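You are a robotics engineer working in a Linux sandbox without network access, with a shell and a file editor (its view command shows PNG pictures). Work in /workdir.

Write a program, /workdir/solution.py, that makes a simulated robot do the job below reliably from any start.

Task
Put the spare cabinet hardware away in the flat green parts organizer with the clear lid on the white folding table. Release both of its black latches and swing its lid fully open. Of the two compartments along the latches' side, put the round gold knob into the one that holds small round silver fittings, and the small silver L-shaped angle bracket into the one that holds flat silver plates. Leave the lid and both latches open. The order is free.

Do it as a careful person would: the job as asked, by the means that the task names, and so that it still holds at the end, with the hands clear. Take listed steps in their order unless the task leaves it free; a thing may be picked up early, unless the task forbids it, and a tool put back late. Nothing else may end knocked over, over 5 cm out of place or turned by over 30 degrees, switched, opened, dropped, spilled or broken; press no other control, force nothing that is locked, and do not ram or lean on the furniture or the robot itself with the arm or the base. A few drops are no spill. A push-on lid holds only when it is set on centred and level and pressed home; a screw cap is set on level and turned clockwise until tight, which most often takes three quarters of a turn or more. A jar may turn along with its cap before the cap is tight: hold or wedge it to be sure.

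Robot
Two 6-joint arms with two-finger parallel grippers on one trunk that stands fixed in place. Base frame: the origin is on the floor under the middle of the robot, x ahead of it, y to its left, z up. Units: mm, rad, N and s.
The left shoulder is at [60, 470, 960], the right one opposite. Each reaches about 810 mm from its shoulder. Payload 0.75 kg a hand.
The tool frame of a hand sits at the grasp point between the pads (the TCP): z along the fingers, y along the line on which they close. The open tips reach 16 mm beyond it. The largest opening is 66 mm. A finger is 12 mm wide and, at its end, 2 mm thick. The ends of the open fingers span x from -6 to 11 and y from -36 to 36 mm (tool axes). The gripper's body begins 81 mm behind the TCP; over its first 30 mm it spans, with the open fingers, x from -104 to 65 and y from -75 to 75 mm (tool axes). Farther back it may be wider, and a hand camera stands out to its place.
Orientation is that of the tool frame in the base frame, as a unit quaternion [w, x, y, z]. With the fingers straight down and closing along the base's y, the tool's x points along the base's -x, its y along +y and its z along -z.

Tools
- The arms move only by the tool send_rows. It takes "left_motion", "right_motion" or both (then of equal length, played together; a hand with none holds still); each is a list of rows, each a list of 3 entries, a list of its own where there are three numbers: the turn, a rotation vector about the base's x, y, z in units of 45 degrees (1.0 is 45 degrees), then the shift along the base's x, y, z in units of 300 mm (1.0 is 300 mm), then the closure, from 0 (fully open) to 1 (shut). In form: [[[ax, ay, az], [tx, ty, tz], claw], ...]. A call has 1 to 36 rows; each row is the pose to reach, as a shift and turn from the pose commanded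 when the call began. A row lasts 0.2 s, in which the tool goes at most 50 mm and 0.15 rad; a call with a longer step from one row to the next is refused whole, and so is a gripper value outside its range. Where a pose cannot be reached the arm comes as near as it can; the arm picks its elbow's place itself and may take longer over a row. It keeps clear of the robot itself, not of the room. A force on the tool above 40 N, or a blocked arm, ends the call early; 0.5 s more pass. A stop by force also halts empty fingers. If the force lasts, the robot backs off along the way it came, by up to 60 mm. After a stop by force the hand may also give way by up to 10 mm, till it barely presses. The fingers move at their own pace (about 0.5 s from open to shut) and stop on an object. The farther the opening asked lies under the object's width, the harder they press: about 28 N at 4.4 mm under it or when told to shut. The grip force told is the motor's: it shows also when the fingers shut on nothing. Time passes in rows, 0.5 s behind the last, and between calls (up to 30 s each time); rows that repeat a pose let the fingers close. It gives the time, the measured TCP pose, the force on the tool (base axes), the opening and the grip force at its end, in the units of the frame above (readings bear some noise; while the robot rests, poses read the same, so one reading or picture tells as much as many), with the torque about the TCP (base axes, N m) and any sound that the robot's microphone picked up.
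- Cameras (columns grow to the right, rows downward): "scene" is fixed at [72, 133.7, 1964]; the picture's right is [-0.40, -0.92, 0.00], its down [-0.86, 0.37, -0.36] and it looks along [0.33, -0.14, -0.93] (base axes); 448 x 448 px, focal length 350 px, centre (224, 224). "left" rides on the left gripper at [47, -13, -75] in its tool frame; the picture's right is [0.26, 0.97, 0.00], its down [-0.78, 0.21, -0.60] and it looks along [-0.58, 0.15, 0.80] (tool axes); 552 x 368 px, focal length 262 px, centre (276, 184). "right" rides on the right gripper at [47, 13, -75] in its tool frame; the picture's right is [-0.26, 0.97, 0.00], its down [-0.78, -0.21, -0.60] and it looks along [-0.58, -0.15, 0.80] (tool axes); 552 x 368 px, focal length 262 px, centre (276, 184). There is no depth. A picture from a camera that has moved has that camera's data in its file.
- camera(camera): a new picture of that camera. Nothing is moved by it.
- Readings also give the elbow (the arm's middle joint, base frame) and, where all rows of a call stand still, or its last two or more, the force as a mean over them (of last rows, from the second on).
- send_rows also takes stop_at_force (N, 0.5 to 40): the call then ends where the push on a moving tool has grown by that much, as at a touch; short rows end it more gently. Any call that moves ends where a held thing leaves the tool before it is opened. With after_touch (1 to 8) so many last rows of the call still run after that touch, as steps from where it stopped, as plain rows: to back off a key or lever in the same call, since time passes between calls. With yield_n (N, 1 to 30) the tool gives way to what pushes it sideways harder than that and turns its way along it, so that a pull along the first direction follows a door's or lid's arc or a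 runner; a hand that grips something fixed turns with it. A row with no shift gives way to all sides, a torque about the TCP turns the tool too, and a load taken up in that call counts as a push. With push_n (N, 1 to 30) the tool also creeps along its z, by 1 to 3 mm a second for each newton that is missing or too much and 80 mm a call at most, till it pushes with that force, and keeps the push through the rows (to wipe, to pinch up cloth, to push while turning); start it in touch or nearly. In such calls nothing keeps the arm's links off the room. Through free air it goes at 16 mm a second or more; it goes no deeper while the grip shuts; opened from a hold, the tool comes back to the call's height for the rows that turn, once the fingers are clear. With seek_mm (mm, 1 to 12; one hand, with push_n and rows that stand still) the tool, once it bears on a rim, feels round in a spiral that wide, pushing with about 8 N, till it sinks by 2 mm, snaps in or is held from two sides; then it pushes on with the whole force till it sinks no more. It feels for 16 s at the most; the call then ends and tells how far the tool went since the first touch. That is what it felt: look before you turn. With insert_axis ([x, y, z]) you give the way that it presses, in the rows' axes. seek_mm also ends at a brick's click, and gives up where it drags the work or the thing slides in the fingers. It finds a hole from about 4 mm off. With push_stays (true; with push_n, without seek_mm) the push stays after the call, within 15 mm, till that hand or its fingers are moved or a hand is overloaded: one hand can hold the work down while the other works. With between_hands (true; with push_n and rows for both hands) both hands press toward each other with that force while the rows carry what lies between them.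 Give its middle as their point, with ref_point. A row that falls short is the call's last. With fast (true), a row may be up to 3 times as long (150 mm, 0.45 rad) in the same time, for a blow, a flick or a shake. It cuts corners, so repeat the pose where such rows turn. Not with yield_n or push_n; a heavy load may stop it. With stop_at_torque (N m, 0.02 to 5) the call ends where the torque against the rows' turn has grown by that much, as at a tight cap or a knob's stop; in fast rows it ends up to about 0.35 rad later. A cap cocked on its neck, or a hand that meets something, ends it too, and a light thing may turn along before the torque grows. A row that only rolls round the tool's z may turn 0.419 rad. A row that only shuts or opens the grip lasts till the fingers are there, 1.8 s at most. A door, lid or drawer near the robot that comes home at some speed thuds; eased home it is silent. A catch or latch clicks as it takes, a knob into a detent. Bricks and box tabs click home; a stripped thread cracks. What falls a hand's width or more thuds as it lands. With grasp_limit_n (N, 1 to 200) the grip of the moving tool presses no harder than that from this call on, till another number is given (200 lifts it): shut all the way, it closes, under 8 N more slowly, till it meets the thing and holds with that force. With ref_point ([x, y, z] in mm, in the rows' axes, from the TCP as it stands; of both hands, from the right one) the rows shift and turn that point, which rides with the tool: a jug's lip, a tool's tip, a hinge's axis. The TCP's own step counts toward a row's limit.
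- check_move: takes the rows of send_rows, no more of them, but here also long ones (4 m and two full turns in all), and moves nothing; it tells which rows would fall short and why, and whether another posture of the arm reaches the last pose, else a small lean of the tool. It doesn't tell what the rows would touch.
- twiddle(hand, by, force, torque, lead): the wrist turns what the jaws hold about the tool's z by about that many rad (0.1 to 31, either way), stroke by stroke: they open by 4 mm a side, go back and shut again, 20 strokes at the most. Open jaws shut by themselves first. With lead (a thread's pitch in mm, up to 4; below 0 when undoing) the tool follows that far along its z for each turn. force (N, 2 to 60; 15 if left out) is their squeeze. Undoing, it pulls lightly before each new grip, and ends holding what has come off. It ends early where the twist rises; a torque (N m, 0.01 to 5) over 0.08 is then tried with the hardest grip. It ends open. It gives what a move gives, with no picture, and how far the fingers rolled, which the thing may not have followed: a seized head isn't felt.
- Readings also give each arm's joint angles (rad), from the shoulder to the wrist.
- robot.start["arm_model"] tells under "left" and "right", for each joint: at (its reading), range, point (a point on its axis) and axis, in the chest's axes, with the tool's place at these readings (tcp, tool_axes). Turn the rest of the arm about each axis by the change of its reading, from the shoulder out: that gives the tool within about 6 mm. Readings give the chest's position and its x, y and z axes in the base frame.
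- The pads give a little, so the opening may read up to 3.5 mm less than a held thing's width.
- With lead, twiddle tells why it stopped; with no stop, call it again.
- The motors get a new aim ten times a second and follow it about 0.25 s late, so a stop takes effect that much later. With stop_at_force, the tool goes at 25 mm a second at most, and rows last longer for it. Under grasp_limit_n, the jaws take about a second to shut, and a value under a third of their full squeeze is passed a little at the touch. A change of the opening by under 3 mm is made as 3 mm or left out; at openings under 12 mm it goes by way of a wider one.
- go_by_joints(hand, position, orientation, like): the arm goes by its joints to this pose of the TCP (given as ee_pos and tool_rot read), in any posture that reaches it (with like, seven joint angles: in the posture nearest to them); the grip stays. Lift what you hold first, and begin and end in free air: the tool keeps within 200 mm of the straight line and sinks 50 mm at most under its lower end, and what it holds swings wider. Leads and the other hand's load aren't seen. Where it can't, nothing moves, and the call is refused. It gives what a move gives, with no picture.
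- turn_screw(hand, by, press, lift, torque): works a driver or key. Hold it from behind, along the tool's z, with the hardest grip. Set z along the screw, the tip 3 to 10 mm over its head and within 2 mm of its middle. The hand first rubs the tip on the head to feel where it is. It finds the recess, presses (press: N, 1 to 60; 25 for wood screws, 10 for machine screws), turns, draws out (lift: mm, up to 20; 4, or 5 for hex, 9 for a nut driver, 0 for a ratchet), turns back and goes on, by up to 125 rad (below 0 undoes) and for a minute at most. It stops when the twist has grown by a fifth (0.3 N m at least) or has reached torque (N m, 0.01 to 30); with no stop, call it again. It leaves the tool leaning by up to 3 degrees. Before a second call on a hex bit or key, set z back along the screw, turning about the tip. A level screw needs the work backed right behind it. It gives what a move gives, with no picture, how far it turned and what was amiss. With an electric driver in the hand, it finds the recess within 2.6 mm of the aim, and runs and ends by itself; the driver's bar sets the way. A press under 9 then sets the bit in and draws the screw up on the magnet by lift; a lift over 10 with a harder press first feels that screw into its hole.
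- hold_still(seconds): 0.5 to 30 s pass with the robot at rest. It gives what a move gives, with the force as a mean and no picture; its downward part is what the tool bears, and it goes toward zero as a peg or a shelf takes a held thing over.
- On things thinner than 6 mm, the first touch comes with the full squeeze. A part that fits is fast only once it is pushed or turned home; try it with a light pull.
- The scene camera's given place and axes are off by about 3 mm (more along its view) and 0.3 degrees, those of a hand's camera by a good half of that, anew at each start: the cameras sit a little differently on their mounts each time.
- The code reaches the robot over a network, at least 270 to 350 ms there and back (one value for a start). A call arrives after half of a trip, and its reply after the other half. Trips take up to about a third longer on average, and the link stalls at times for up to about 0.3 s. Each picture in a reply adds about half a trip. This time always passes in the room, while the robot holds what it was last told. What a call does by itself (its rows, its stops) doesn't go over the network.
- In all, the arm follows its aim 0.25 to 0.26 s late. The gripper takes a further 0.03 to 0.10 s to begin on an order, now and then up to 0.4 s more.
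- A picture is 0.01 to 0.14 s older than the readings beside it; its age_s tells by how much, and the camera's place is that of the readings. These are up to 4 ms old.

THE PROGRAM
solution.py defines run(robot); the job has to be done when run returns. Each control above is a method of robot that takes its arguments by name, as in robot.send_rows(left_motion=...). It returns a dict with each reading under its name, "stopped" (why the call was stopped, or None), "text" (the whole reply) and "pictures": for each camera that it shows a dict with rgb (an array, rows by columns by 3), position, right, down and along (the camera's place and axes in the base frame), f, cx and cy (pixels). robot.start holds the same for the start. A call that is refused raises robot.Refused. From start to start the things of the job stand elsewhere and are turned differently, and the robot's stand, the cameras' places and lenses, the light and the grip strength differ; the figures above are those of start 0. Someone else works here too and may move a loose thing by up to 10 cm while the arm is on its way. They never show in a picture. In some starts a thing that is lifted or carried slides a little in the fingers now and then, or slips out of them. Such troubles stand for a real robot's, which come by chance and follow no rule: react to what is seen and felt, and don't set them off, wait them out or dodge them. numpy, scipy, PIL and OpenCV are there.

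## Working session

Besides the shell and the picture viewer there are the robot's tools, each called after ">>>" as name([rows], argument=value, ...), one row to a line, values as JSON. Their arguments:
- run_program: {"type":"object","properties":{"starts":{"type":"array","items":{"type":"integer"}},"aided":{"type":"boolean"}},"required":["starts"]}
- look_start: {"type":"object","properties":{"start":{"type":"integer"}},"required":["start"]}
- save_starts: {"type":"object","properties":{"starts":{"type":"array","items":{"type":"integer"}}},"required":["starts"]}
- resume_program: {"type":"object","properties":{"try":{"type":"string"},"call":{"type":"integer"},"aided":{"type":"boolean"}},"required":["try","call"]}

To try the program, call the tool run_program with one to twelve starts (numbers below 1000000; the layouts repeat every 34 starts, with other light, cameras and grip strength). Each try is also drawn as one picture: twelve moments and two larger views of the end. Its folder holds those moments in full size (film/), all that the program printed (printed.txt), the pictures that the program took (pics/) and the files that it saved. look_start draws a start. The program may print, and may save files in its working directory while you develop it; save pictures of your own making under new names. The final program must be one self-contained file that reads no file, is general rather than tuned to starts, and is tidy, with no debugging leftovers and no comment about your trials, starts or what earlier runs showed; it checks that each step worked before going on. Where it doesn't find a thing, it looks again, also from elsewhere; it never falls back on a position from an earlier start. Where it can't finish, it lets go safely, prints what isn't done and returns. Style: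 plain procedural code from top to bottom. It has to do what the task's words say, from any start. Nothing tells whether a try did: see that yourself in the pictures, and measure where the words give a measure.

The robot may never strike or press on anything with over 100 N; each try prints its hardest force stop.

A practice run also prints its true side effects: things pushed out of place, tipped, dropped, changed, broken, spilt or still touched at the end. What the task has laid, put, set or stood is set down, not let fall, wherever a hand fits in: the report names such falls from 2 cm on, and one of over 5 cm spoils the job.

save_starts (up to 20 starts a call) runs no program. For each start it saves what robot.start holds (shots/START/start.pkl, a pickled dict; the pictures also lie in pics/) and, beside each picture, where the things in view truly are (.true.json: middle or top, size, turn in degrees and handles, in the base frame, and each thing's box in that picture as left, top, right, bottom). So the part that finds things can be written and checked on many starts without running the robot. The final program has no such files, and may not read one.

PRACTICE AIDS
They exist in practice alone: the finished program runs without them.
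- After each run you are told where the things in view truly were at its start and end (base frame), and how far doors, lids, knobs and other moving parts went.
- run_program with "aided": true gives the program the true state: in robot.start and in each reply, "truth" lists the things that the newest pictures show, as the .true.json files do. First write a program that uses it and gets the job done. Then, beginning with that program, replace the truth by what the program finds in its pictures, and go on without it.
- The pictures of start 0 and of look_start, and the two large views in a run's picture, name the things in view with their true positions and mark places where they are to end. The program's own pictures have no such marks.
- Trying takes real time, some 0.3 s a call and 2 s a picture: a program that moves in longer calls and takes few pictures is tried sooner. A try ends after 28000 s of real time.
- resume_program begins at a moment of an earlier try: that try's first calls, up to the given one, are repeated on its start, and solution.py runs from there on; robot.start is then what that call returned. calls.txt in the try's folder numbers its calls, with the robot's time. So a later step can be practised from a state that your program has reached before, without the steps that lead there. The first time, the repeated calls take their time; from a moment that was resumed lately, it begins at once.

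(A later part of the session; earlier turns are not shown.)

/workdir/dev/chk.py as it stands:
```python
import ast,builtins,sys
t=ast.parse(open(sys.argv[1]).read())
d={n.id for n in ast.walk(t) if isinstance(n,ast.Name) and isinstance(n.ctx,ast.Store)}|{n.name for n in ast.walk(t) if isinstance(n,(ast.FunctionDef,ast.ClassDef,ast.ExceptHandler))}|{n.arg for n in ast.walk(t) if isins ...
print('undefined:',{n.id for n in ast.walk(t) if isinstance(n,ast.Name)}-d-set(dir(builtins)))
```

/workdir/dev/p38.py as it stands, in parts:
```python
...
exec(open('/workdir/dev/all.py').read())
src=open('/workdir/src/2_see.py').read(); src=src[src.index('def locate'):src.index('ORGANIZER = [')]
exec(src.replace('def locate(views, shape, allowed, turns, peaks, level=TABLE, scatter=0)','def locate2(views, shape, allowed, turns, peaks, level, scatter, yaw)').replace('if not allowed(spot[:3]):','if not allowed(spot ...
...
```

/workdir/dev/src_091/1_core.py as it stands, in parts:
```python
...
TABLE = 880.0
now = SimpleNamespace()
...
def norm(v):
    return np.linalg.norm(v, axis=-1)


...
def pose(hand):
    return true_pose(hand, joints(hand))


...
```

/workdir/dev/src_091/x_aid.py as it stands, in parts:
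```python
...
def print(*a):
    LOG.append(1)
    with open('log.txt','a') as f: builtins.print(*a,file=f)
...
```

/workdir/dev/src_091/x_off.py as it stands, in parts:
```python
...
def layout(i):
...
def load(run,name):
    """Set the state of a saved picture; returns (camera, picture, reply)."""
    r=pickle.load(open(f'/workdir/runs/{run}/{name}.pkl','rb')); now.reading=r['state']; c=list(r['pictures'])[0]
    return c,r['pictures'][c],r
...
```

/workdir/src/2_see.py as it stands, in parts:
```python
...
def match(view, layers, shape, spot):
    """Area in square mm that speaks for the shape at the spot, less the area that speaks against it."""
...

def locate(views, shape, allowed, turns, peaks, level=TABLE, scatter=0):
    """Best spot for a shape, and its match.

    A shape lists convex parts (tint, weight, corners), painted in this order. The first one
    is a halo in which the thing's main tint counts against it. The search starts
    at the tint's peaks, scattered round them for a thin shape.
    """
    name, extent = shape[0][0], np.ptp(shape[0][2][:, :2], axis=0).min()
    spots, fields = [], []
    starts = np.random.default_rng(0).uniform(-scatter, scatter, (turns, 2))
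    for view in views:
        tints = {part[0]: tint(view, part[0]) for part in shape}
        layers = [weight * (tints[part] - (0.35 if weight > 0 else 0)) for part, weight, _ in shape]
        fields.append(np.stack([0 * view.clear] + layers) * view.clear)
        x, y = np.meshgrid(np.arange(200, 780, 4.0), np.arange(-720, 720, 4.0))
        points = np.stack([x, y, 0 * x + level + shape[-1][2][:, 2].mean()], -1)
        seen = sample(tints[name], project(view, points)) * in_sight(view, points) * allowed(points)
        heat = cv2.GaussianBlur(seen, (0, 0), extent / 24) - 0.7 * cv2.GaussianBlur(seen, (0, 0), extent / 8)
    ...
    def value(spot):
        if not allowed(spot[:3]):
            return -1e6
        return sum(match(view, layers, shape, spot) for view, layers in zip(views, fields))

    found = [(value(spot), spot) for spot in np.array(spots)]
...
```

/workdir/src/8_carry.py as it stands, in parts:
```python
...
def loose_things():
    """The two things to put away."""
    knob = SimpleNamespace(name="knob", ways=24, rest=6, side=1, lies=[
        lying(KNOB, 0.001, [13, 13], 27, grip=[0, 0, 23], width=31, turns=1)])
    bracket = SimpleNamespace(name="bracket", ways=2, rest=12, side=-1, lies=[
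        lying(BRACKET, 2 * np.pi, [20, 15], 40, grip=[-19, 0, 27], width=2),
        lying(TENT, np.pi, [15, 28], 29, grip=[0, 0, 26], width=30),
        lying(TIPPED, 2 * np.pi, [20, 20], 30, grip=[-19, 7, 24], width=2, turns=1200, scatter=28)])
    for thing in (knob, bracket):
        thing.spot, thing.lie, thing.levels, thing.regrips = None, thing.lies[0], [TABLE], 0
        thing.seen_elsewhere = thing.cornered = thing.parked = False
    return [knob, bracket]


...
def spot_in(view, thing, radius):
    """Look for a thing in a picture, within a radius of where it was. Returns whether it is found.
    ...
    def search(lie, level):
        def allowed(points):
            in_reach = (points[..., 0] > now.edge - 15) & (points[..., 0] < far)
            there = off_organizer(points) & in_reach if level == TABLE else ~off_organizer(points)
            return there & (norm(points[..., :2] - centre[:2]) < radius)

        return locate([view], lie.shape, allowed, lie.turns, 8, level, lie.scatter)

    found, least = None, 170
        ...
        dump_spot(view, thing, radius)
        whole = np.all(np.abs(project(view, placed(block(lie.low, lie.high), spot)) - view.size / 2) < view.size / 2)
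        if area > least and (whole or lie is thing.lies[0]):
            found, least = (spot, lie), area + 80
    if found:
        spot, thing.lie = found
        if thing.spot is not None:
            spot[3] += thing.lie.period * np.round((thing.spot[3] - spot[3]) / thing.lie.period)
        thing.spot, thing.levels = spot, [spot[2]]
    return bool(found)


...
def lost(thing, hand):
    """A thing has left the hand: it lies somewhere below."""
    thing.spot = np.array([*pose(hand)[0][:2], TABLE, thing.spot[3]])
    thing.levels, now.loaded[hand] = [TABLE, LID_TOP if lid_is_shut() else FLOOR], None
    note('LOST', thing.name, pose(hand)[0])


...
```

```bash
cd /workdir && python - <<'EOF'
def sub(p,a,b):
    s=open(p).read(); assert s.count(a)==1,(p,a); open(p,'w').write(s.replace(a,b))
sub('src/2_see.py','level=TABLE, scatter=0):','level=TABLE, scatter=0, known=None):')
sub('src/2_see.py','''    at the tint's peaks, scattered round them for a thin shape.
''','''    at the tint's peaks, scattered round them for a thin shape. A known spot is turned round on good evidence only.
''')
sub('src/2_see.py','''    spots, fields = [], []
''','''    spots, fields = [] if known is None else [[*known[:2], level, known[3]]], []
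''')
sub('src/2_see.py','''        return sum(match(view, layers, shape, spot) for view, layers in zip(views, fields))
''','''        turned = known is not None and norm(spot[:2] - known[:2]) < 15 and np.cos(spot[3] - known[3]) < -0.5
        return sum(match(view, layers, shape, spot) for view, layers in zip(views, fields)) - 60 * turned
''')
sub('src/8_carry.py','''        return locate([view], lie.shape, allowed, lie.turns, 8, level, lie.scatter)
''','''        known = thing.spot if thing.seen_closely and lie is thing.lie else None
        return locate([view], lie.shape, allowed, lie.turns, 8, level, lie.scatter, known)
''')
sub('src/8_carry.py','''        thing.spot, thing.levels = spot, [spot[2]]
    return bool(found)''','''        thing.spot, thing.levels, thing.seen_closely = spot, [spot[2]], view.close
    return bool(found)''')
sub('src/8_carry.py','thing.seen_elsewhere = thing.cornered','thing.seen_closely = thing.seen_elsewhere = thing.cornered')
sub('src/8_carry.py','''    thing.spot = np.array([*pose(hand)[0][:2], TABLE, thing.spot[3]])
''','''    thing.spot, thing.seen_closely = np.array([*pose(hand)[0][:2], TABLE, thing.spot[3]]), False
''')
EOF
cat > dev/p39.py <<'EOF'
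import sys
exec(open('/workdir/dev/all.py').read())
note=lambda *a:None; dump_spot=lambda *a:None
for run_ in sys.argv[1:]:
    layout(int(run_.split('start')[1])%34); b=loose_things()[1]; now.things=[b]
    out=[]
    for f in sorted(glob.glob('/workdir/runs/%s/spot*.pkl'%run_)):
        d=pickle.load(open(f,'rb')); x=d['true']
        if not x or d['levels']!=[TABLE]: continue
        v=SimpleNamespace(**{k:(a.astype('float32') if getattr(a,'dtype',None)==np.float16 else a) for k,a in d['view'].items()})
        now.origin,now.axes,now.edge=d['origin'],d['axes'],d['edge']
        if b.spot is None or norm(b.spot[:2]-x['centre'][:2])>30: b.spot=d['spot']; b.seen_closely=False
        ok=spot_in(v,b,d['radius'])
        out.append('%s%s:%s'%(f[-7:-4],'c'*v.close,'-' if not ok else '%.0f'%((np.degrees(b.spot[3])-x['yaw']+180)%360-180)+'T'*(b.lie is not b.lies[0])))
    builtins.print(run_,*out,flush=True)
EOF
export OMP_NUM_THREADS=1; python dev/p39.py 091_start5115 065_start2098 2>&1 | tail; grep -v "^ *File\|~~~\|\^\^" runs/091_start5125/log.txt | dev/f.sh 150 | grep -v "^ sight\|angles\|above\|-1000000\|spot" | cut -c1-120 | sed -n '1,200p' | awk 'length>0' | grep -n "" | sed -n '20,100p' | cut -c1-110
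```

```text
091_start5115 008:2 075:-5 102:-0 105c:-178 108c:-0 111c:-0 113c:-1 116c:-1 119c:-0 122c:-1 125c:0 127c:0 130c:-0 139:-1 141c:-0 143c:-1 146c:1 149c:0 151c:1
065_start2098 008:1 040c:0 042c:1 048c:-1 125:- 126c:0 154:- 155c:-0 158c:2 161c:2 164c:3 166c:2 169c:-2 172c:-0 174c:-0 177c:1 180c:1 182c:0
20:put tip [-120.7 199.6 885.5] F [13.9, 4.2, -2.1] w 26.8  | L 0 R 0 lid -0 moved [0. 0.] 0.0
21: delivery knob 0.25
22: delivery bracket 11.89
23: slide left [0.1 0.2 0. ] 0.10
24: spread 1 right 2.41 7.00
25:set 6.8 tip [128.7 65. 983.4] F [-0.1, 0.2, -7.4] w 12.7 
26:pressed 5.0 tip [126.9 63.7 976. ] F [4.2, 3.8, 20.3] w 12.1 
27:lean 7.1 tip [127.3 63.3 976. ] F [-5.5, -8.0, 10.4] w 12.5 
28:lean 6.7 tip [126.8 63.3 975.8] F [3.1, 0.8, 24.3] w 11.8 
29:open 6.6 tip [130.8 62.3 976.1] F [7.2, 6.0, 20.4] w 23.3 
30:open 4.8 tip [129.7 63.1 976.4] F [14.6, 8.3, 19.6] w 33.7 
31:open 4.8 tip [136.8 62.3 977.9] F [14.4, 8.5, 20.2] w 48.5  | L 0 R 15 lid -0 moved [3. 0.5] -0.6
32:leave 4.8 tip [136.8 62.3 977.9] F [14.4, 8.5, 20.2] w 48.5 
33:shut 7.3 tip [168. 61.9 985.4] F [8.0, 11.5, 0.8] w 0.0  | L 0 R 19 lid -0 moved [4.9 2.5] -0.6
34: latch 1 20.00
35: spread 1 right 1.77 7.00
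36: latch 1 15.00
37: spread 1 right 1.77 7.00
38: latch 1 15.00
39: spread 1 right 1.81 7.00
40: latch 1 5.00
41: spread 1 right 1.76 7.00
42:set 7.1 tip [130. 64.8 980.9] F [8.8, 12.6, 2.5] w 13.2 
43:pressed 5.6 tip [129.1 65.9 976.4] F [1.7, 3.5, 22.0] w 12.5 
44:lean 8.5 tip [129.2 66. 977.1] F [-7.1, -9.1, 12.3] w 12.9 
45:lean 7.1 tip [128.7 65.6 976.4] F [2.2, 1.8, 25.8] w 12.3 
46:open 7.5 tip [133.7 64.9 977.4] F [2.9, 4.0, 23.7] w 25.2 
47:open 6.6 tip [138.4 64.1 978.7] F [6.1, 7.0, 22.1] w 36.6 
48:open 5.8 tip [143.7 63.6 978.8] F [9.7, 8.4, 21.5] w 47.9  | L 0 R 26 lid -0 moved [2. 0.4] -0.6
49:leave 5.8 tip [143.7 63.6 978.8] F [9.7, 8.4, 21.5] w 47.9 
50:shut 7.6 tip [170.4 65.9 983.8] F [8.6, 12.7, 0.8] w 0.0  | L 0 R 26 lid -0 moved [2.9 1.5] -0.6
51: latch 1 25.00
52: spread 1 right 1.79 7.00
53:in tip [163.9 64.8 964.3] F [1.4, 1.5, 6.0] w 0.0 
54:pried tip [174.6 64.9 964.7] F [8.0, 11.4, 0.9] w 24.0  | L 0 R 58 lid -0 moved [-3. -0.7] -0.6 | L 0 R 58 
55: latch 1 60.00
56: spread -1 right 4.90 7.00
57:set 6.7 tip [129.9 -65.5 983.2] F [0.1, -0.7, -7.6] w 12.7 
58:pressed 5.5 tip [128.9 -67.3 976.6] F [7.4, 11.8, 16.3] w 12.5 
59:lean 6.9 tip [129. -67.1 976.7] F [-0.4, -2.0, 11.3] w 12.5 
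60:open 6.7 tip [129.3 -68. 978. ] F [9.9, 11.1, 21.6] w 22.8 
61:open 5.8 tip [138.2 -67.8 977.7] F [8.9, 13.6, 24.7] w 37.8 
62:open 4.3 tip [142.8 -68.1 977.1] F [8.9, 14.8, 20.8] w 44.7  | L 25 R 58 lid -0 moved [-3. -1.7] -0.6
63:CLING 1.0 tip [147.1 -68.5 976.3] F [9.0, 15.9, 20.7] w 53.5  | L 35 R 58 lid -0 moved [-3. -1.7] -0.6
64:CLING -2.3 tip [151.2 -68.4 974.1] F [5.9, 9.9, 15.4] w 61.0  | L 44 R 58 lid -0 moved [-3. -1.7] -0.6
65:CLING shut -0.4 tip [188.1 -64.5 955.9] F [3.4, 7.2, 4.1] w 0.0  | L 59 R 58 lid -0 moved [-3. -0.7] -0.6 |
66:leave 15.2 tip [183.7 -66.3 946.5] F [-4.4, -17.3, 15.4] w 0.0 
67:shut 16.4 tip [188.3 -66. 957.1] F [-7.3, -13.9, -5.1] w 0.0  | L 60 R 58 lid -0 moved [-3. -1.7] -0.6
68: latch -1 55.00
69: spread -1 right 1.78 7.00
70:in tip [173. -65.6 952.2] F [-0.6, -1.8, -7.0] w 0.0 
71:pried tip [174.9 -66.6 954.9] F [8.1, 17.4, 6.5] w 20.8  | L 60 R 58 lid -0 moved [-4. -0.7] -0.6 | L 60 R 
72: latch -1 60.00
73: best pose 8.39 [-4.8 -1.6 0. ] -0.52
74: delivery knob 0.34
75: delivery bracket 12.93
76: slide left [0. 0. 0.] 0.00
77: lift right 1.40
78:to tab tip [175.7 4.9 982.5] F [4.5, 13.2, 2.9] w 66.0 
79:to tab tip [166.1 4.5 965.1] F [1.5, 0.0, -8.5] w 66.0 
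80:to tab tip [168.7 -3.7 960.2] F [4.1, 11.9, 1.3] w 66.0 
81:to tab tip [163.8 -5.4 952.3] F [-2.8, -14.4, -2.4] w 66.0 
82:to tab tip [161.3 0.4 952.4] F [0.8, 0.2, -10.0] w 65.9  | L 60 R 59 lid 1 moved [-5. -0.7] -0.6
83:pinch tip [161.3 -0.5 954.4] F [0.9, 2.2, -1.5] w 58.2 
84:raised tip [ 96.8 -2.3 1137.5] F [-6.6, -13.7, -14.4] w 58.1  | L 60 R 59 lid 37 moved [-6. -1.1] 0.0
85: lid angle 34.50 0.71 34.50 0.71 expected 35.45
86: swing right 23.49
87:swung 103.7 tip [-227. 84.2 1224.2] F [-24.4, -1.8, -7.8] w 0.0  | L 60 R 59 lid 105 moved [-13.1 6.2] 2.3
88: lid angle 104.23 1.00 104.23 1.00 expected 103.73
89: silver 0.52 0.12
90: carry knob right 0.64 0.00 [ 338. -176.9 884. 0.5]
91:at thing tip [-87.3 201.5 883.1] F [18.6, 6.7, -1.5] w 55.9 
92:gripped tip [-87.1 202. 883.5] F [12.1, 4.8, 0.1] w 25.5 
93:put tip [ 76.6 60.3 897.3] F [10.2, 11.0, -3.7] w 25.5  | L 60 R 59 lid 105 moved [-13.2 7.8] 2.9
94: carry bracket left 11.19 16.00 [332.4 -49.5 884. 0. ]
95:at thing tip [ 67.7 -184.4 891.3] F [-2.4, 6.4, -6.9] w 26.7 
96:gripped tip [ 68. -183.9 891.6] F [-2.5, 6.0, -0.4] w 1.3 
97:put tip [ 94.5 -66. 902.3] F [13.2, -23.7, 2.3] w 1.3  | L 60 R 59 lid 105 moved [-13.2 7.8] 2.9
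98: check latch -1 60.00
99: latch -1 60.00
100: spread -1 right 1.75 7.00
```

```bash
cd /workdir && python - <<'EOF'
import re,glob,collections
res=collections.defaultdict(list)
for f in sorted(glob.glob('runs/0[5-9]*/log.txt')):
    prev=None; acts=[]
    for l in open(f):
        m=re.match(r'\s+latch (-?1) ([\d.]+)',l)
        if m:
            s,a=m[1],float(m[2])
            if prev and prev[0]==s and prev[1]<=25 and 'spread' in acts:
                kind='spread' if 'set' in acts else 'pry' if 'pried' in acts else 'prystop'
                res[prev[1],kind].append(int(a))
            prev=(s,a); acts=[]
        elif l.split(): acts.append(l.split()[0])
for k in sorted(res): print(k,len(res[k]),dict(collections.Counter(res[k])))
EOF
```

```text
(0.0, 'spread') 10 {30: 3, 0: 4, 25: 3}
(5.0, 'spread') 3 {45: 1, 25: 2}
(10.0, 'spread') 2 {60: 1, 50: 1}
(15.0, 'pry') 2 {60: 1, 50: 1}
(15.0, 'prystop') 2 {15: 1, 5: 1}
(20.0, 'pry') 7 {20: 1, 60: 5, 25: 1}
(20.0, 'prystop') 1 {15: 1}
(25.0, 'pry') 33 {60: 31, 40: 1, 55: 1}
(25.0, 'prystop') 3 {55: 1, 60: 2}
```

```bash
cd /workdir && ./mk e22 && rm -rf dev/src_092 && cp -r src dev/src_092 && ./mkfinal /tmp/f.py && python dev/chk.py /tmp/f.py
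```

```text
2267 lines; longest 120
undefined: set()
```

>>> run_program(starts=[5103,5124,5102,5105,5107,5111,5114,5116,5117,5121,5126,5128], aided=true)

```text
start 5103: the program ran to its end; ended at 995 s after 501 calls; force stops 0; side effects: none; picture: runs/092_start5103/film.png
truly, at the start (base frame, mm): organizer left latch middle [600.0, -196.0, 957.0], turned to 0.0 degrees (shut 0.0, open 60.0); organizer right latch middle [518.0, -96.0, 957.0], turned to 0.0 degrees (shut 0.0, open 60.0); organizer lid middle [437.0, -246.0, 970.0], turned to -0.0 degrees (shut 0.0, open 105.0); brass cabinet knob middle [444.0, 15.0, 893.0], turned -28.0 degrees; organizer's front right compartment top [458.0, -155.0, 884.0], turned 131.0 degrees; angle bracket middle [345.0, 3.0, 900.0], turned -180.0 degrees; organizer's front left compartment top [531.0, -243.0, 884.0], turned 131.0 degrees; impact driver middle [430.0, -500.0, 1018.0], turned 10.0 degrees; impact driver chuck middle [509.0, -486.0, 1071.0], turned to 0.0 degrees (shut 0.0, open 360.0); impact driver battery middle [435.0, -499.0, 908.0], turned 10.0 degrees; door damper middle [390.0, -364.0, 891.0], turned 131.0 degrees; plinth clip pack middle [450.0, 390.0, 896.0], turned 0.0 degrees; impact driver battery release catch middle [494.0, -489.0, 908.0], turned to -0.0 degrees (shut 0.0, open 14.0); green parts cup middle [370.0, 260.0, 935.0], turned -90.0 degrees; fluted dowel middle [330.0, -291.0, 889.0], turned 134.0 degrees; door damper middle [439.0, -324.0, 891.0], turned 133.0 degrees
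truly, at the end (base frame, mm): organizer left latch middle [577.0, -91.0, 941.0], turned to 60.0 degrees (shut 0.0, open 60.0); organizer right latch middle [468.0, -20.0, 941.0], turned to 60.0 degrees (shut 0.0, open 60.0); organizer lid middle [304.0, -392.0, 1106.0], turned to 104.1 degrees (shut 0.0, open 105.0); brass cabinet knob middle [430.0, -118.0, 897.0], turned -133.0 degrees; organizer's front right compartment top [414.0, -118.0, 884.0], turned 149.0 degrees; angle bracket middle [514.0, -179.0, 907.0], turned -7.0 degrees; organizer's front left compartment top [510.0, -180.0, 884.0], turned 149.0 degrees; impact driver middle [430.0, -500.0, 1018.0], turned 10.0 degrees; impact driver chuck middle [509.0, -486.0, 1071.0], turned to 0.0 degrees (shut 0.0, open 360.0); twist drill bit middle [350.0, -670.0, 884.0], turned -90.0 degrees; impact driver battery middle [435.0, -499.0, 908.0], turned 10.0 degrees; impact driver battery release catch middle [494.0, -489.0, 908.0], turned to -0.0 degrees (shut 0.0, open 14.0); lid middle [600.0, -690.0, 1120.0], turned -90.0 degrees; door damper middle [415.0, -336.0, 891.0], turned 148.0 degrees; plinth clip pack middle [450.0, 390.0, 896.0], turned 0.0 degrees; fluted dowel middle [334.0, -282.0, 889.0], turned 151.0 degrees
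truly, parts that move: organizer left latch turns from 0 (shut) to 60 (open) degrees: 0 at the start, 0 to 60 on the way, 60 at the end; organizer right latch turns from 0 (shut) to 60 (open) degrees: 0 at the start, 0 to 60 on the way, 60 at the end; organizer lid turns from 0 (shut) to 105 (open) degrees: -0 at the start, -0 to 105 on the way, 104.1 at the end; impact driver chuck turns from 0 (shut) to 360 (open) degrees: 0 at the start, 0 to 0 on the way, 0 at the end; impact driver battery release catch turns from 0 (shut) to 14 (open) degrees: -0 at the start, -0 to -0 on the way, -0 at the end; open hinge carton front flap turns from 0 (shut) to 120 (open) degrees: 62 at the start, 62 to 62 on the way, 62 at the end; blue drill chuck turns from 0 (shut) to 360 (open) degrees: -0 at the start, -0 to -0 on the way, -0 at the end; impact driver direction switch slides from 0 (shut) to 7 (open) mm: 0 at the start, 0 to 0 on the way, 0 at the end
Setback: the knob isn't found.
cpu 197 t 989

start 5124: the program ran to its end; ended at 685 s after 360 calls; force stops 0; side effects: none; picture: runs/092_start5124/film.png
truly, at the start (base frame, mm): organizer left latch middle [445.0, -142.0, 957.0], turned to 0.0 degrees (shut 0.0, open 60.0); organizer right latch middle [575.0, -130.0, 957.0], turned to 0.0 degrees (shut 0.0, open 60.0); organizer lid middle [495.0, 21.0, 970.0], turned to -0.0 degrees (shut 0.0, open 105.0); brass cabinet knob middle [496.0, 242.0, 893.0], turned 1.0 degrees; angle bracket middle [372.0, 261.0, 900.0], turned 149.0 degrees; organizer's front left compartment top [445.0, -58.0, 884.0], turned 7.0 degrees; green parts cup middle [420.0, 510.0, 935.0], turned -90.0 degrees; twist drill bit middle [400.0, -420.0,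 884.0], turned -90.0 degrees; cam fitting middle [436.0, 494.0, 890.0], turned -93.0 degrees; carpenter pencil middle [417.0, 430.0, 883.0], turned 0.0 degrees; cam fitting middle [435.0, 525.0, 890.0], turned -93.0 degrees; impact driver middle [480.0, -250.0, 1018.0], turned 10.0 degrees; impact driver direction switch middle [491.0, -252.0, 1039.0], slid to 0.0 (shut 0.0, open 7.0); cup hinge middle [450.0, 350.0, 888.0], turned -30.0 degrees; impact driver chuck middle [559.0, -236.0, 1071.0], turned to 0.0 degrees (shut 0.0, open 360.0); plinth clip pack middle [500.0, 640.0, 896.0], turned 0.0 degrees
truly, at the end (base frame, mm): organizer left latch middle [364.0, -132.0, 941.0], turned to 60.0 degrees (shut 0.0, open 60.0); organizer right latch middle [490.0, -161.0, 941.0], turned to 60.0 degrees (shut 0.0, open 60.0); organizer lid middle [516.0, 248.0, 1105.0], turned to 105.0 degrees (shut 0.0, open 105.0); brass cabinet knob middle [504.0, -52.0, 897.0], turned 85.0 degrees; organizer's front right compartment top [507.0, -50.0, 884.0], turned -11.0 degrees; angle bracket middle [384.0, -28.0, 907.0], turned -109.0 degrees; organizer's front left compartment top [396.0, -25.0, 884.0], turned -11.0 degrees; green parts cup middle [420.0, 510.0, 935.0], turned -90.0 degrees; twist drill bit middle [400.0, -420.0, 884.0], turned -90.0 degrees; carpenter pencil middle [417.0, 430.0, 883.0], turned 0.0 degrees; plinth clip pack middle [500.0, 640.0, 896.0], turned 0.0 degrees; impact driver middle [480.0, -250.0, 1018.0], turned 10.0 degrees; cup hinge middle [450.0, 350.0, 888.0], turned -30.0 degrees
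truly, parts that move: organizer left latch turns from 0 (shut) to 60 (open) degrees: 0 at the start, 0 to 60 on the way, 60 at the end; organizer right latch turns from 0 (shut) to 60 (open) degrees: 0 at the start, 0 to 60 on the way, 60 at the end; organizer lid turns from 0 (shut) to 105 (open) degrees: -0 at the start, -0 to 105 on the way, 105 at the end; impact driver direction switch slides from 0 (shut) to 7 (open) mm: 0 at the start, 0 to 0 on the way, 0 at the end; impact driver chuck turns from 0 (shut) to 360 (open) degrees: 0 at the start, 0 to 0 on the way, 0 at the end; impact driver battery release catch turns from 0 (shut) to 14 (open) degrees: -0 at the start, -0 to -0 on the way, -0 at the end; impact driver trigger slides from 0 (shut) to 8 (open) mm: -0 at the start, -0 to -0 on the way, -0 at the end; open hinge carton front flap turns from 0 (shut) to 120 (open) degrees: 61.9 at the start, 61.1 to 61.9 on the way, 61.1 at the end
cpu 177 t 679

start 5102: the program ran to its end; ended at 537 s after 265 calls; force stops 0; side effects: bracket was dropped, not set down; angle bracket was let fall 8 cm into its place; picture: runs/092_start5102/film.png
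truly, at the start (base frame, mm): organizer left latch middle [550.0, -3.0, 957.0], turned to 0.0 degrees (shut 0.0, open 60.0); organizer right latch middle [421.0, 12.0, 957.0], turned to 0.0 degrees (shut 0.0, open 60.0); organizer lid middle [467.0, -152.0, 970.0], turned to -0.0 degrees (shut 0.0, open 105.0); brass cabinet knob middle [387.0, 104.0, 893.0], turned -83.0 degrees; angle bracket middle [303.0, 110.0, 900.0], turned 112.0 degrees; organizer's front left compartment top [533.0, -85.0, 884.0], turned 175.0 degrees; impact driver middle [380.0, -400.0, 1018.0], turned 10.0 degrees; impact driver trigger middle [413.0, -394.0, 1025.0], slid to -0.0 (shut 0.0, open 8.0); impact driver chuck middle [459.0, -386.0, 1071.0], turned to 0.0 degrees (shut 0.0, open 360.0); green parts cup middle [320.0, 360.0, 935.0], turned -90.0 degrees; impact driver battery middle [385.0, -399.0, 908.0], turned 10.0 degrees; lid middle [550.0, -590.0, 1120.0], turned -90.0 degrees; plinth clip pack middle [400.0, 490.0, 896.0], turned 0.0 degrees; cam fitting middle [305.0, 375.0, 890.0], turned -95.0 degrees; cam fitting middle [335.0, 375.0, 890.0], turned -93.0 degrees; twist drill bit middle [300.0, -570.0, 884.0], turned -90.0 degrees
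truly, at the end (base frame, mm): organizer left latch middle [507.0, 68.0, 941.0], turned to 60.0 degrees (shut 0.0, open 60.0); organizer right latch middle [378.0, 51.0, 941.0], turned to 60.0 degrees (shut 0.0, open 60.0); organizer lid middle [496.0, -341.0, 1105.0], turned to 105.0 degrees (shut 0.0, open 105.0); brass cabinet knob middle [413.0, -62.0, 897.0], turned -7.0 degrees; organizer's front right compartment top [401.0, -59.0, 884.0], turned -170.0 degrees; angle bracket middle [534.0, -7.0, 904.0], turned -166.0 degrees; organizer's front left compartment top [514.0, -44.0, 884.0], turned -170.0 degrees; impact driver direction switch middle [391.0, -402.0, 1039.0], slid to 0.0 (shut 0.0, open 7.0); impact driver middle [380.0, -400.0, 1018.0], turned 10.0 degrees; impact driver chuck middle [459.0, -386.0, 1071.0], turned to 0.0 degrees (shut 0.0, open 360.0); twist drill bit middle [300.0, -570.0, 884.0], turned -90.0 degrees; lid middle [550.0, -590.0, 1120.0], turned -90.0 degrees; impact driver battery middle [385.0, -399.0, 908.0], turned 10.0 degrees; water bottle middle [550.0, -590.0, 1001.0], turned -90.0 degrees; impact driver battery release catch middle [444.0, -389.0, 908.0], turned to -0.0 degrees (shut 0.0, open 14.0); carpenter pencil middle [318.0, 280.0, 883.0], turned 0.0 degrees
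truly, parts that move: organizer left latch turns from 0 (shut) to 60 (open) degrees: 0 at the start, 0 to 60 on the way, 60 at the end; organizer right latch turns from 0 (shut) to 60 (open) degrees: 0 at the start, 0 to 60 on the way, 60 at the end; organizer lid turns from 0 (shut) to 105 (open) degrees: -0 at the start, -0 to 105 on the way, 105 at the end; impact driver trigger slides from 0 (shut) to 8 (open) mm: -0 at the start, -0 to -0 on the way, -0 at the end; impact driver chuck turns from 0 (shut) to 360 (open) degrees: 0 at the start, 0 to 0 on the way, 0 at the end; impact driver battery release catch turns from 0 (shut) to 14 (open) degrees: -0 at the start, -0 to -0 on the way, -0 at the end; impact driver direction switch slides from 0 (shut) to 7 (open) mm: 0 at the start, 0 to 0 on the way, 0 at the end
cpu 152 t 531

start 5105: the program ran to its end; ended at 725 s after 355 calls; force stops 0; side effects: none; picture: runs/092_start5105/film.png
truly, at the start (base frame, mm): organizer left latch middle [538.0, 50.0, 957.0], turned to 0.0 degrees (shut 0.0, open 60.0); organizer right latch middle [409.0, 42.0, 957.0], turned to 0.0 degrees (shut 0.0, open 60.0); organizer lid middle [483.0, -111.0, 970.0], turned to -0.0 degrees (shut 0.0, open 105.0); brass cabinet knob middle [393.0, 126.0, 893.0], turned 7.0 degrees; angle bracket middle [324.0, 111.0, 900.0], turned -96.0 degrees; impact driver middle [430.0, -400.0, 1018.0], turned 10.0 degrees; impact driver chuck middle [509.0, -386.0, 1071.0], turned to 0.0 degrees (shut 0.0, open 360.0); green parts cup middle [370.0, 360.0, 935.0], turned -90.0 degrees; cam fitting middle [355.0, 375.0, 890.0], turned -95.0 degrees; impact driver battery middle [435.0, -399.0, 908.0],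 turned 10.0 degrees; twist drill bit middle [350.0, -570.0, 884.0], turned -90.0 degrees; cam fitting middle [385.0, 375.0, 890.0], turned -93.0 degrees; plinth clip pack middle [450.0, 490.0, 896.0], turned 0.0 degrees; cam fitting middle [354.0, 346.0, 890.0], turned -88.0 degrees; cam fitting middle [386.0, 344.0, 890.0], turned -93.0 degrees; impact driver battery release catch middle [494.0, -389.0, 908.0], turned to -0.0 degrees (shut 0.0, open 14.0)
truly, at the end (base frame, mm): organizer left latch middle [506.0, 82.0, 941.0], turned to 60.0 degrees (shut 0.0, open 60.0); organizer right latch middle [376.0, 69.0, 941.0], turned to 60.0 degrees (shut 0.0, open 60.0); organizer lid middle [482.0, -326.0, 1105.0], turned to 105.0 degrees (shut 0.0, open 105.0); brass cabinet knob middle [404.0, -39.0, 897.0], turned -131.0 degrees; organizer's front right compartment top [396.0, -41.0, 884.0], turned -172.0 degrees; angle bracket middle [498.0, -27.0, 907.0], turned -152.0 degrees; organizer's front left compartment top [509.0, -29.0, 884.0], turned -172.0 degrees; impact driver middle [430.0, -400.0, 1018.0], turned 10.0 degrees; impact driver direction switch middle [441.0, -402.0, 1039.0], slid to 0.0 (shut 0.0, open 7.0); twist drill bit middle [350.0, -570.0, 884.0], turned -90.0 degrees; impact driver chuck middle [509.0, -386.0, 1071.0], turned to 0.0 degrees (shut 0.0, open 360.0); green parts cup middle [370.0, 360.0, 935.0], turned -90.0 degrees; plinth clip pack middle [450.0, 490.0, 896.0], turned 0.0 degrees; impact driver battery middle [435.0, -399.0, 908.0], turned 10.0 degrees; cam fitting middle [355.0, 375.0, 890.0], turned -95.0 degrees; cam fitting middle [385.0, 375.0, 890.0], turned -93.0 degrees
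truly, parts that move: organizer left latch turns from 0 (shut) to 60 (open) degrees: 0 at the start, 0 to 60 on the way, 60 at the end; organizer right latch turns from 0 (shut) to 60 (open) degrees: 0 at the start, 0 to 60 on the way, 60 at the end; organizer lid turns from 0 (shut) to 105 (open) degrees: -0 at the start, -0 to 105 on the way, 105 at the end; impact driver chuck turns from 0 (shut) to 360 (open) degrees: 0 at the start, 0 to 0 on the way, 0 at the end; impact driver battery release catch turns from 0 (shut) to 14 (open) degrees: -0 at the start, -0 to -0 on the way, -0 at the end; open hinge carton front flap turns from 0 (shut) to 120 (open) degrees: 62 at the start, 61.2 to 62 on the way, 61.2 at the end; open hinge carton right flap turns from 0 (shut) to 120 (open) degrees: 92 at the start, 92 to 92 on the way, 92 at the end; impact driver direction switch slides from 0 (shut) to 7 (open) mm: 0 at the start, 0 to 0 on the way, 0 at the end
cpu 273 t 718

start 5107: the program ran to its end; ended at 519 s after 268 calls; force stops 0; side effects: none; picture: runs/092_start5107/film.png
truly, at the start (base frame, mm): organizer left latch middle [419.0, -166.0, 957.0], turned to 0.0 degrees (shut 0.0, open 60.0); organizer right latch middle [548.0, -179.0, 957.0], turned to 0.0 degrees (shut 0.0, open 60.0); organizer lid middle [500.0, -16.0, 970.0], turned to -0.0 degrees (shut 0.0, open 105.0); brass cabinet knob middle [458.0, 212.0, 893.0], turned -1.0 degrees; organizer's front right compartment top [549.0, -95.0, 884.0], turned -4.0 degrees; angle bracket middle [323.0, 211.0, 900.0], turned -96.0 degrees; organizer's front left compartment top [435.0, -84.0, 884.0], turned -4.0 degrees; green parts cup middle [370.0, 460.0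, 935.0], turned -90.0 degrees; impact driver middle [430.0, -300.0, 1018.0], turned 10.0 degrees; cam fitting middle [355.0, 475.0, 890.0], turned -95.0 degrees; cam fitting middle [354.0, 446.0, 890.0], turned -88.0 degrees; twist drill bit middle [350.0, -470.0, 884.0], turned -90.0 degrees; cam fitting middle [385.0, 475.0, 890.0], turned -93.0 degrees; cam fitting middle [386.0, 444.0, 890.0], turned -93.0 degrees; impact driver chuck middle [509.0, -286.0, 1071.0], turned to 0.0 degrees (shut 0.0, open 360.0); carpenter pencil middle [367.0, 380.0, 883.0], turned 0.0 degrees
truly, at the end (base frame, mm): organizer left latch middle [356.0, -145.0, 941.0], turned to 60.0 degrees (shut 0.0, open 60.0); organizer right latch middle [479.0, -188.0, 941.0], turned to 60.0 degrees (shut 0.0, open 60.0); organizer lid middle [551.0, 215.0, 1105.0], turned to 105.0 degrees (shut 0.0, open 105.0); brass cabinet knob middle [520.0, -91.0, 898.0], turned 17.0 degrees; organizer's front right compartment top [508.0, -80.0, 884.0], turned -17.0 degrees; angle bracket middle [401.0, -40.0, 908.0], turned -137.0 degrees; organizer's front left compartment top [400.0, -42.0, 884.0], turned -17.0 degrees; green parts cup middle [370.0, 460.0, 935.0], turned -90.0 degrees; cam fitting middle [355.0, 475.0, 890.0], turned -95.0 degrees; twist drill bit middle [350.0, -470.0, 884.0], turned -90.0 degrees; cam fitting middle [385.0, 475.0, 890.0], turned -93.0 degrees; impact driver middle [430.0, -300.0, 1018.0], turned 10.0 degrees; plinth clip pack middle [450.0, 590.0, 896.0], turned 0.0 degrees; carpenter pencil middle [367.0, 380.0, 883.0], turned 0.0 degrees; impact driver chuck middle [509.0, -286.0, 1071.0], turned to 0.0 degrees (shut 0.0, open 360.0); water bottle middle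 [600.0, -490.0, 1001.0], turned -90.0 degrees
truly, parts that move: organizer left latch turns from 0 (shut) to 60 (open) degrees: 0 at the start, 0 to 60 on the way, 60 at the end; organizer right latch turns from 0 (shut) to 60 (open) degrees: 0 at the start, 0 to 60 on the way, 60 at the end; organizer lid turns from 0 (shut) to 105 (open) degrees: -0 at the start, -0 to 105 on the way, 105 at the end; impact driver chuck turns from 0 (shut) to 360 (open) degrees: 0 at the start, 0 to 0 on the way, 0 at the end; impact driver direction switch slides from 0 (shut) to 7 (open) mm: 0 at the start, 0 to 0 on the way, -0 at the end; impact driver battery release catch turns from 0 (shut) to 14 (open) degrees: -0 at the start, -0 to -0 on the way, -0 at the end; impact driver trigger slides from 0 (shut) to 8 (open) mm: -0 at the start, -0 to -0 on the way, -0 at the end
cpu 165 t 514

start 5111: the program ran to its end; ended at 771 s after 386 calls; force stops 0; side effects: none; picture: runs/092_start5111/film.png
truly, at the start (base frame, mm): organizer left latch middle [328.0, -107.0, 957.0], turned to 0.0 degrees (shut 0.0, open 60.0); organizer right latch middle [457.0, -117.0, 957.0], turned to 0.0 degrees (shut 0.0, open 60.0); organizer lid middle [406.0, 45.0, 970.0], turned to -0.0 degrees (shut 0.0, open 105.0); brass cabinet knob middle [382.0, 277.0, 893.0], turned -122.0 degrees; organizer's front right compartment top [456.0, -33.0, 884.0], turned -3.0 degrees; angle bracket middle [311.0, 272.0, 900.0], turned 131.0 degrees; organizer's front left compartment top [343.0, -24.0, 884.0], turned -3.0 degrees; green parts cup middle [320.0, 510.0, 935.0], turned -90.0 degrees; lid middle [550.0, -440.0, 1120.0], turned -90.0 degrees; impact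 driver middle [380.0, -250.0, 1018.0], turned 10.0 degrees; cam fitting middle [304.0, 496.0, 890.0], turned -88.0 degrees; cam fitting middle [336.0, 494.0, 890.0], turned -93.0 degrees; cam fitting middle [305.0, 525.0, 890.0], turned -95.0 degrees; cam fitting middle [335.0, 525.0, 890.0], turned -93.0 degrees; carpenter pencil middle [317.0, 430.0, 883.0], turned 0.0 degrees; twist drill bit middle [300.0, -420.0, 884.0], turned -90.0 degrees
truly, at the end (base frame, mm): organizer left latch middle [276.0, -122.0, 941.0], turned to 60.0 degrees (shut 0.0, open 60.0); organizer right latch middle [404.0, -146.0, 941.0], turned to 60.0 degrees (shut 0.0, open 60.0); organizer lid middle [413.0, 263.0, 1105.0], turned to 105.0 degrees (shut 0.0, open 105.0); brass cabinet knob middle [424.0, -36.0, 897.0], turned 62.0 degrees; organizer's front right compartment top [416.0, -35.0, 884.0], turned -8.0 degrees; angle bracket middle [306.0, -14.0, 906.0], turned 154.0 degrees; organizer's front left compartment top [304.0, -14.0, 884.0], turned -8.0 degrees; green parts cup middle [320.0, 510.0, 935.0], turned -90.0 degrees; cam fitting middle [305.0, 525.0, 890.0], turned -95.0 degrees; cam fitting middle [304.0, 496.0, 890.0], turned -88.0 degrees; cam fitting middle [336.0, 494.0, 890.0], turned -93.0 degrees; twist drill bit middle [300.0, -420.0, 884.0], turned -90.0 degrees; carpenter pencil middle [317.0, 430.0, 883.0], turned 0.0 degrees; impact driver middle [380.0, -250.0, 1018.0], turned 10.0 degrees; cup hinge middle [350.0, 350.0, 888.0], turned -30.0 degrees; water bottle middle [550.0, -440.0, 1001.0], turned -90.0 degrees
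truly, parts that move: organizer left latch turns from 0 (shut) to 60 (open) degrees: 0 at the start, 0 to 60 on the way, 60 at the end; organizer right latch turns from 0 (shut) to 60 (open) degrees: 0 at the start, 0 to 60 on the way, 60 at the end; organizer lid turns from 0 (shut) to 105 (open) degrees: -0 at the start, -0 to 105 on the way, 105 at the end; impact driver chuck turns from 0 (shut) to 360 (open) degrees: 0 at the start, 0 to 0 on the way, 0 at the end; open hinge carton front flap turns from 0 (shut) to 120 (open) degrees: 62 at the start, 61.1 to 62 on the way, 61.1 at the end; impact driver battery release catch turns from 0 (shut) to 14 (open) degrees: -0 at the start, -0 to -0 on the way, -0 at the end; impact driver direction switch slides from 0 (shut) to 7 (open) mm: 0 at the start, 0 to 0 on the way, 0 at the end; impact driver trigger slides from 0 (shut) to 8 (open) mm: -0 at the start, -0 to -0 on the way, -0 at the end
cpu 252 t 766

start 5114: the program ran to its end; ended at 564 s after 325 calls; force stops 0; side effects: none; picture: runs/092_start5114/film.png
truly, at the start (base frame, mm): organizer left latch middle [508.0, 108.0, 957.0], turned to 0.0 degrees (shut 0.0, open 60.0); organizer right latch middle [379.0, 120.0, 957.0], turned to 0.0 degrees (shut 0.0, open 60.0); organizer lid middle [429.0, -43.0, 970.0], turned to -0.0 degrees (shut 0.0, open 105.0); brass cabinet knob middle [394.0, 161.0, 893.0], turned -164.0 degrees; organizer's front right compartment top [379.0, 36.0, 884.0], turned 177.0 degrees; angle bracket middle [321.0, 160.0, 900.0], turned 175.0 degrees; organizer's front left compartment top [493.0, 26.0, 884.0], turned 177.0 degrees; impact driver middle [430.0, -350.0, 1018.0], turned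 10.0 degrees; green parts cup middle [370.0, 410.0, 935.0], turned -90.0 degrees; impact driver chuck middle [509.0, -336.0, 1071.0], turned to 0.0 degrees (shut 0.0, open 360.0); cam fitting middle [355.0, 425.0, 890.0], turned -95.0 degrees; twist drill bit middle [350.0, -520.0, 884.0], turned -90.0 degrees; cam fitting middle [354.0, 396.0, 890.0], turned -88.0 degrees; cam fitting middle [385.0, 425.0, 890.0], turned -93.0 degrees; cam fitting middle [386.0, 394.0, 890.0], turned -93.0 degrees; impact driver battery middle [435.0, -349.0, 908.0], turned 10.0 degrees
truly, at the end (base frame, mm): organizer left latch middle [459.0, 153.0, 941.0], turned to 60.0 degrees (shut 0.0, open 60.0); organizer right latch middle [330.0, 142.0, 941.0], turned to 60.0 degrees (shut 0.0, open 60.0); organizer lid middle [429.0, -254.0, 1105.0], turned to 105.0 degrees (shut 0.0, open 105.0); brass cabinet knob middle [349.0, 36.0, 897.0], turned 56.0 degrees; organizer's front right compartment top [347.0, 32.0, 884.0], turned -173.0 degrees; angle bracket middle [461.0, 49.0, 907.0], turned -134.0 degrees; organizer's front left compartment top [461.0, 42.0, 884.0], turned -173.0 degrees; impact driver middle [430.0, -350.0, 1018.0], turned 10.0 degrees; twist drill bit middle [350.0, -520.0, 884.0], turned -90.0 degrees; green parts cup middle [370.0, 410.0, 935.0], turned -90.0 degrees; lid middle [600.0, -540.0, 1120.0], turned -90.0 degrees; impact driver chuck middle [509.0, -336.0, 1071.0], turned to 0.0 degrees (shut 0.0, open 360.0); impact driver battery middle [435.0, -349.0, 908.0], turned 10.0 degrees; carpenter pencil middle [367.0, 330.0, 883.0], turned 0.0 degrees; water bottle middle [600.0, -540.0, 1001.0], turned -90.0 degrees; impact driver battery release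 catch middle [494.0, -339.0, 908.0], turned to -0.0 degrees (shut 0.0, open 14.0)
truly, parts that move: organizer left latch turns from 0 (shut) to 60 (open) degrees: 0 at the start, 0 to 60 on the way, 60 at the end; organizer right latch turns from 0 (shut) to 60 (open) degrees: 0 at the start, 0 to 60 on the way, 60 at the end; organizer lid turns from 0 (shut) to 105 (open) degrees: -0 at the start, -0 to 105 on the way, 105 at the end; impact driver chuck turns from 0 (shut) to 360 (open) degrees: 0 at the start, 0 to 0 on the way, 0 at the end; impact driver battery release catch turns from 0 (shut) to 14 (open) degrees: -0 at the start, -0 to -0 on the way, -0 at the end; impact driver trigger slides from 0 (shut) to 8 (open) mm: -0 at the start, -0 to -0 on the way, -0 at the end; impact driver direction switch slides from 0 (shut) to 7 (open) mm: 0 at the start, 0 to 0 on the way, 0 at the end; open hinge carton front flap turns from 0 (shut) to 120 (open) degrees: 61.9 at the start, 61.1 to 61.9 on the way, 61.1 at the end
cpu 110 t 559

start 5116: the program ran to its end; ended at 598 s after 332 calls; force stops 0; side effects: none; picture: runs/092_start5116/film.png
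truly, at the start (base frame, mm): organizer left latch middle [571.0, 92.0, 957.0], turned to 0.0 degrees (shut 0.0, open 60.0); organizer right latch middle [441.0, 82.0, 957.0], turned to 0.0 degrees (shut 0.0, open 60.0); organizer lid middle [519.0, -70.0, 970.0], turned to -0.0 degrees (shut 0.0, open 105.0); brass cabinet knob middle [437.0, 180.0, 893.0], turned -3.0 degrees; organizer's front right compartment top [456.0, -1.0, 884.0], turned -173.0 degrees; angle bracket middle [488.0, 138.0, 900.0], turned 66.0 degrees; impact driver middle [480.0, -350.0, 1018.0], turned 10.0 degrees; impact driver direction switch middle [491.0, -352.0, 1039.0], slid to 0.0 (shut 0.0, open 7.0); green parts cup middle [420.0, 410.0, 935.0], turned -90.0 degrees; impact driver trigger middle [513.0, -344.0, 1025.0], slid to -0.0 (shut 0.0, open 8.0); twist drill bit middle [400.0, -520.0, 884.0], turned -90.0 degrees; cam fitting middle [435.0, 425.0, 890.0], turned -93.0 degrees; impact driver chuck middle [559.0, -336.0, 1071.0], turned to 0.0 degrees (shut 0.0, open 360.0); cam fitting middle [436.0, 394.0, 890.0], turned -93.0 degrees; carpenter pencil middle [417.0, 330.0, 883.0], turned 0.0 degrees; impact driver battery middle [485.0, -349.0, 908.0], turned 10.0 degrees
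truly, at the end (base frame, mm): organizer left latch middle [535.0, 158.0, 941.0], turned to 60.0 degrees (shut 0.0, open 60.0); organizer right latch middle [409.0, 127.0, 941.0], turned to 60.0 degrees (shut 0.0, open 60.0); organizer lid middle [569.0, -250.0, 1105.0], turned to 105.0 degrees (shut 0.0, open 105.0); brass cabinet knob middle [439.0, 22.0, 897.0], turned 52.0 degrees; organizer's front right compartment top [444.0, 20.0, 884.0], turned -164.0 degrees; angle bracket middle [553.0, 40.0, 910.0], turned 72.0 degrees; organizer's front left compartment top [554.0, 48.0, 884.0], turned -164.0 degrees; green parts cup middle [420.0, 410.0, 935.0], turned -90.0 degrees; twist drill bit middle [400.0, -520.0, 884.0], turned -90.0 degrees; impact driver middle [480.0, -350.0, 1018.0], turned 10.0 degrees; impact driver chuck middle [559.0, -336.0, 1071.0], turned to 0.0 degrees (shut 0.0, open 360.0); lid middle [650.0, -540.0, 1120.0], turned -90.0 degrees; carpenter pencil middle [418.0, 330.0, 883.0], turned 0.0 degrees; impact driver battery middle [485.0, -349.0, 908.0], turned 10.0 degrees
truly, parts that move: organizer left latch turns from 0 (shut) to 60 (open) degrees: 0 at the start, 0 to 60 on the way, 60 at the end; organizer right latch turns from 0 (shut) to 60 (open) degrees: 0 at the start, 0 to 60 on the way, 60 at the end; organizer lid turns from 0 (shut) to 105 (open) degrees: -0 at the start, -0 to 105 on the way, 105 at the end; impact driver direction switch slides from 0 (shut) to 7 (open) mm: 0 at the start, 0 to 0 on the way, 0 at the end; impact driver trigger slides from 0 (shut) to 8 (open) mm: -0 at the start, -0 to -0 on the way, -0 at the end; impact driver chuck turns from 0 (shut) to 360 (open) degrees: 0 at the start, 0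 to 0 on the way, 0 at the end; impact driver battery release catch turns from 0 (shut) to 14 (open) degrees: -0 at the start, -0 to -0 on the way, -0 at the end; open hinge carton front flap turns from 0 (shut) to 120 (open) degrees: 61.9 at the start, 61 to 61.9 on the way, 61 at the end
cpu 149 t 592

start 5117: the program ran to its end; ended at 514 s after 292 calls; force stops 0; side effects: none; picture: runs/092_start5117/film.png
truly, at the start (base frame, mm): organizer left latch middle [482.0, 93.0, 957.0], turned to 0.0 degrees (shut 0.0, open 60.0); organizer right latch middle [368.0, 31.0, 957.0], turned to 0.0 degrees (shut 0.0, open 60.0); organizer lid middle [501.0, -77.0, 970.0], turned to -0.0 degrees (shut 0.0, open 105.0); brass cabinet knob middle [498.0, 171.0, 893.0], turned -72.0 degrees; organizer's front right compartment top [415.0, -39.0, 884.0], turned -149.0 degrees; angle bracket middle [392.0, 160.0, 900.0], turned 31.0 degrees; organizer's front left compartment top [515.0, 16.0, 884.0], turned -149.0 degrees; impact driver middle [480.0, -350.0, 1018.0], turned 10.0 degrees; impact driver direction switch middle [491.0, -352.0, 1039.0], slid to 0.0 (shut 0.0, open 7.0); green parts cup middle [420.0, 410.0, 935.0], turned -90.0 degrees; twist drill bit middle [400.0, -520.0, 884.0], turned -90.0 degrees; impact driver chuck middle [559.0, -336.0, 1071.0], turned to 0.0 degrees (shut 0.0, open 360.0); cam fitting middle [435.0, 425.0, 890.0], turned -93.0 degrees; carpenter pencil middle [417.0, 330.0, 883.0], turned 0.0 degrees; impact driver battery middle [485.0, -349.0, 908.0], turned 10.0 degrees; plinth clip pack middle [500.0, 540.0, 896.0], turned 0.0 degrees
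truly, at the end (base frame, mm): organizer left latch middle [470.0, 153.0, 941.0], turned to 60.0 degrees (shut 0.0, open 60.0); organizer right latch middle [348.0, 106.0, 941.0], turned to 60.0 degrees (shut 0.0, open 60.0); organizer lid middle [553.0, -244.0, 1106.0], turned to 103.8 degrees (shut 0.0, open 105.0); brass cabinet knob middle [396.0, 6.0, 897.0], turned -2.0 degrees; organizer's front right compartment top [396.0, 5.0, 884.0], turned -157.0 degrees; angle bracket middle [500.0, 45.0, 907.0], turned 9.0 degrees; organizer's front left compartment top [502.0, 46.0, 884.0], turned -157.0 degrees; twist drill bit middle [400.0, -520.0, 884.0], turned -90.0 degrees; green parts cup middle [420.0, 410.0, 935.0], turned -90.0 degrees; impact driver middle [480.0, -350.0, 1018.0], turned 10.0 degrees; plinth clip pack middle [500.0, 540.0, 896.0], turned 0.0 degrees; impact driver chuck middle [559.0, -336.0, 1071.0], turned to 0.0 degrees (shut 0.0, open 360.0); lid middle [650.0, -540.0, 1120.0], turned -90.0 degrees; carpenter pencil middle [418.0, 330.0, 883.0], turned 0.0 degrees; impact driver battery middle [485.0, -349.0, 908.0], turned 10.0 degrees
truly, parts that move: organizer left latch turns from 0 (shut) to 60 (open) degrees: 0 at the start, 0 to 60 on the way, 60 at the end; organizer right latch turns from 0 (shut) to 60 (open) degrees: 0 at the start, 0 to 60 on the way, 60 at the end; organizer lid turns from 0 (shut) to 105 (open) degrees: -0 at the start, -0 to 103.8 on the way, 103.8 at the end; impact driver direction switch slides from 0 (shut) to 7 (open) mm: 0 at the start, 0 to 0 on the way, 0 at the end; impact driver chuck turns from 0 (shut) to 360 (open) degrees: 0 at the start, 0 to 0 on the way, 0 at the end; open hinge carton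 front flap turns from 0 (shut) to 120 (open) degrees: 62 at the start, 61.3 to 62 on the way, 61.3 at the end; impact driver trigger slides from 0 (shut) to 8 (open) mm: -0 at the start, -0 to -0 on the way, -0 at the end; impact driver battery release catch turns from 0 (shut) to 14 (open) degrees: -0 at the start, -0 to -0 on the way, -0 at the end
cpu 131 t 509

start 5121: the program ran to its end; ended at 433 s after 239 calls; force stops 0; side effects: none; picture: runs/092_start5121/film.png
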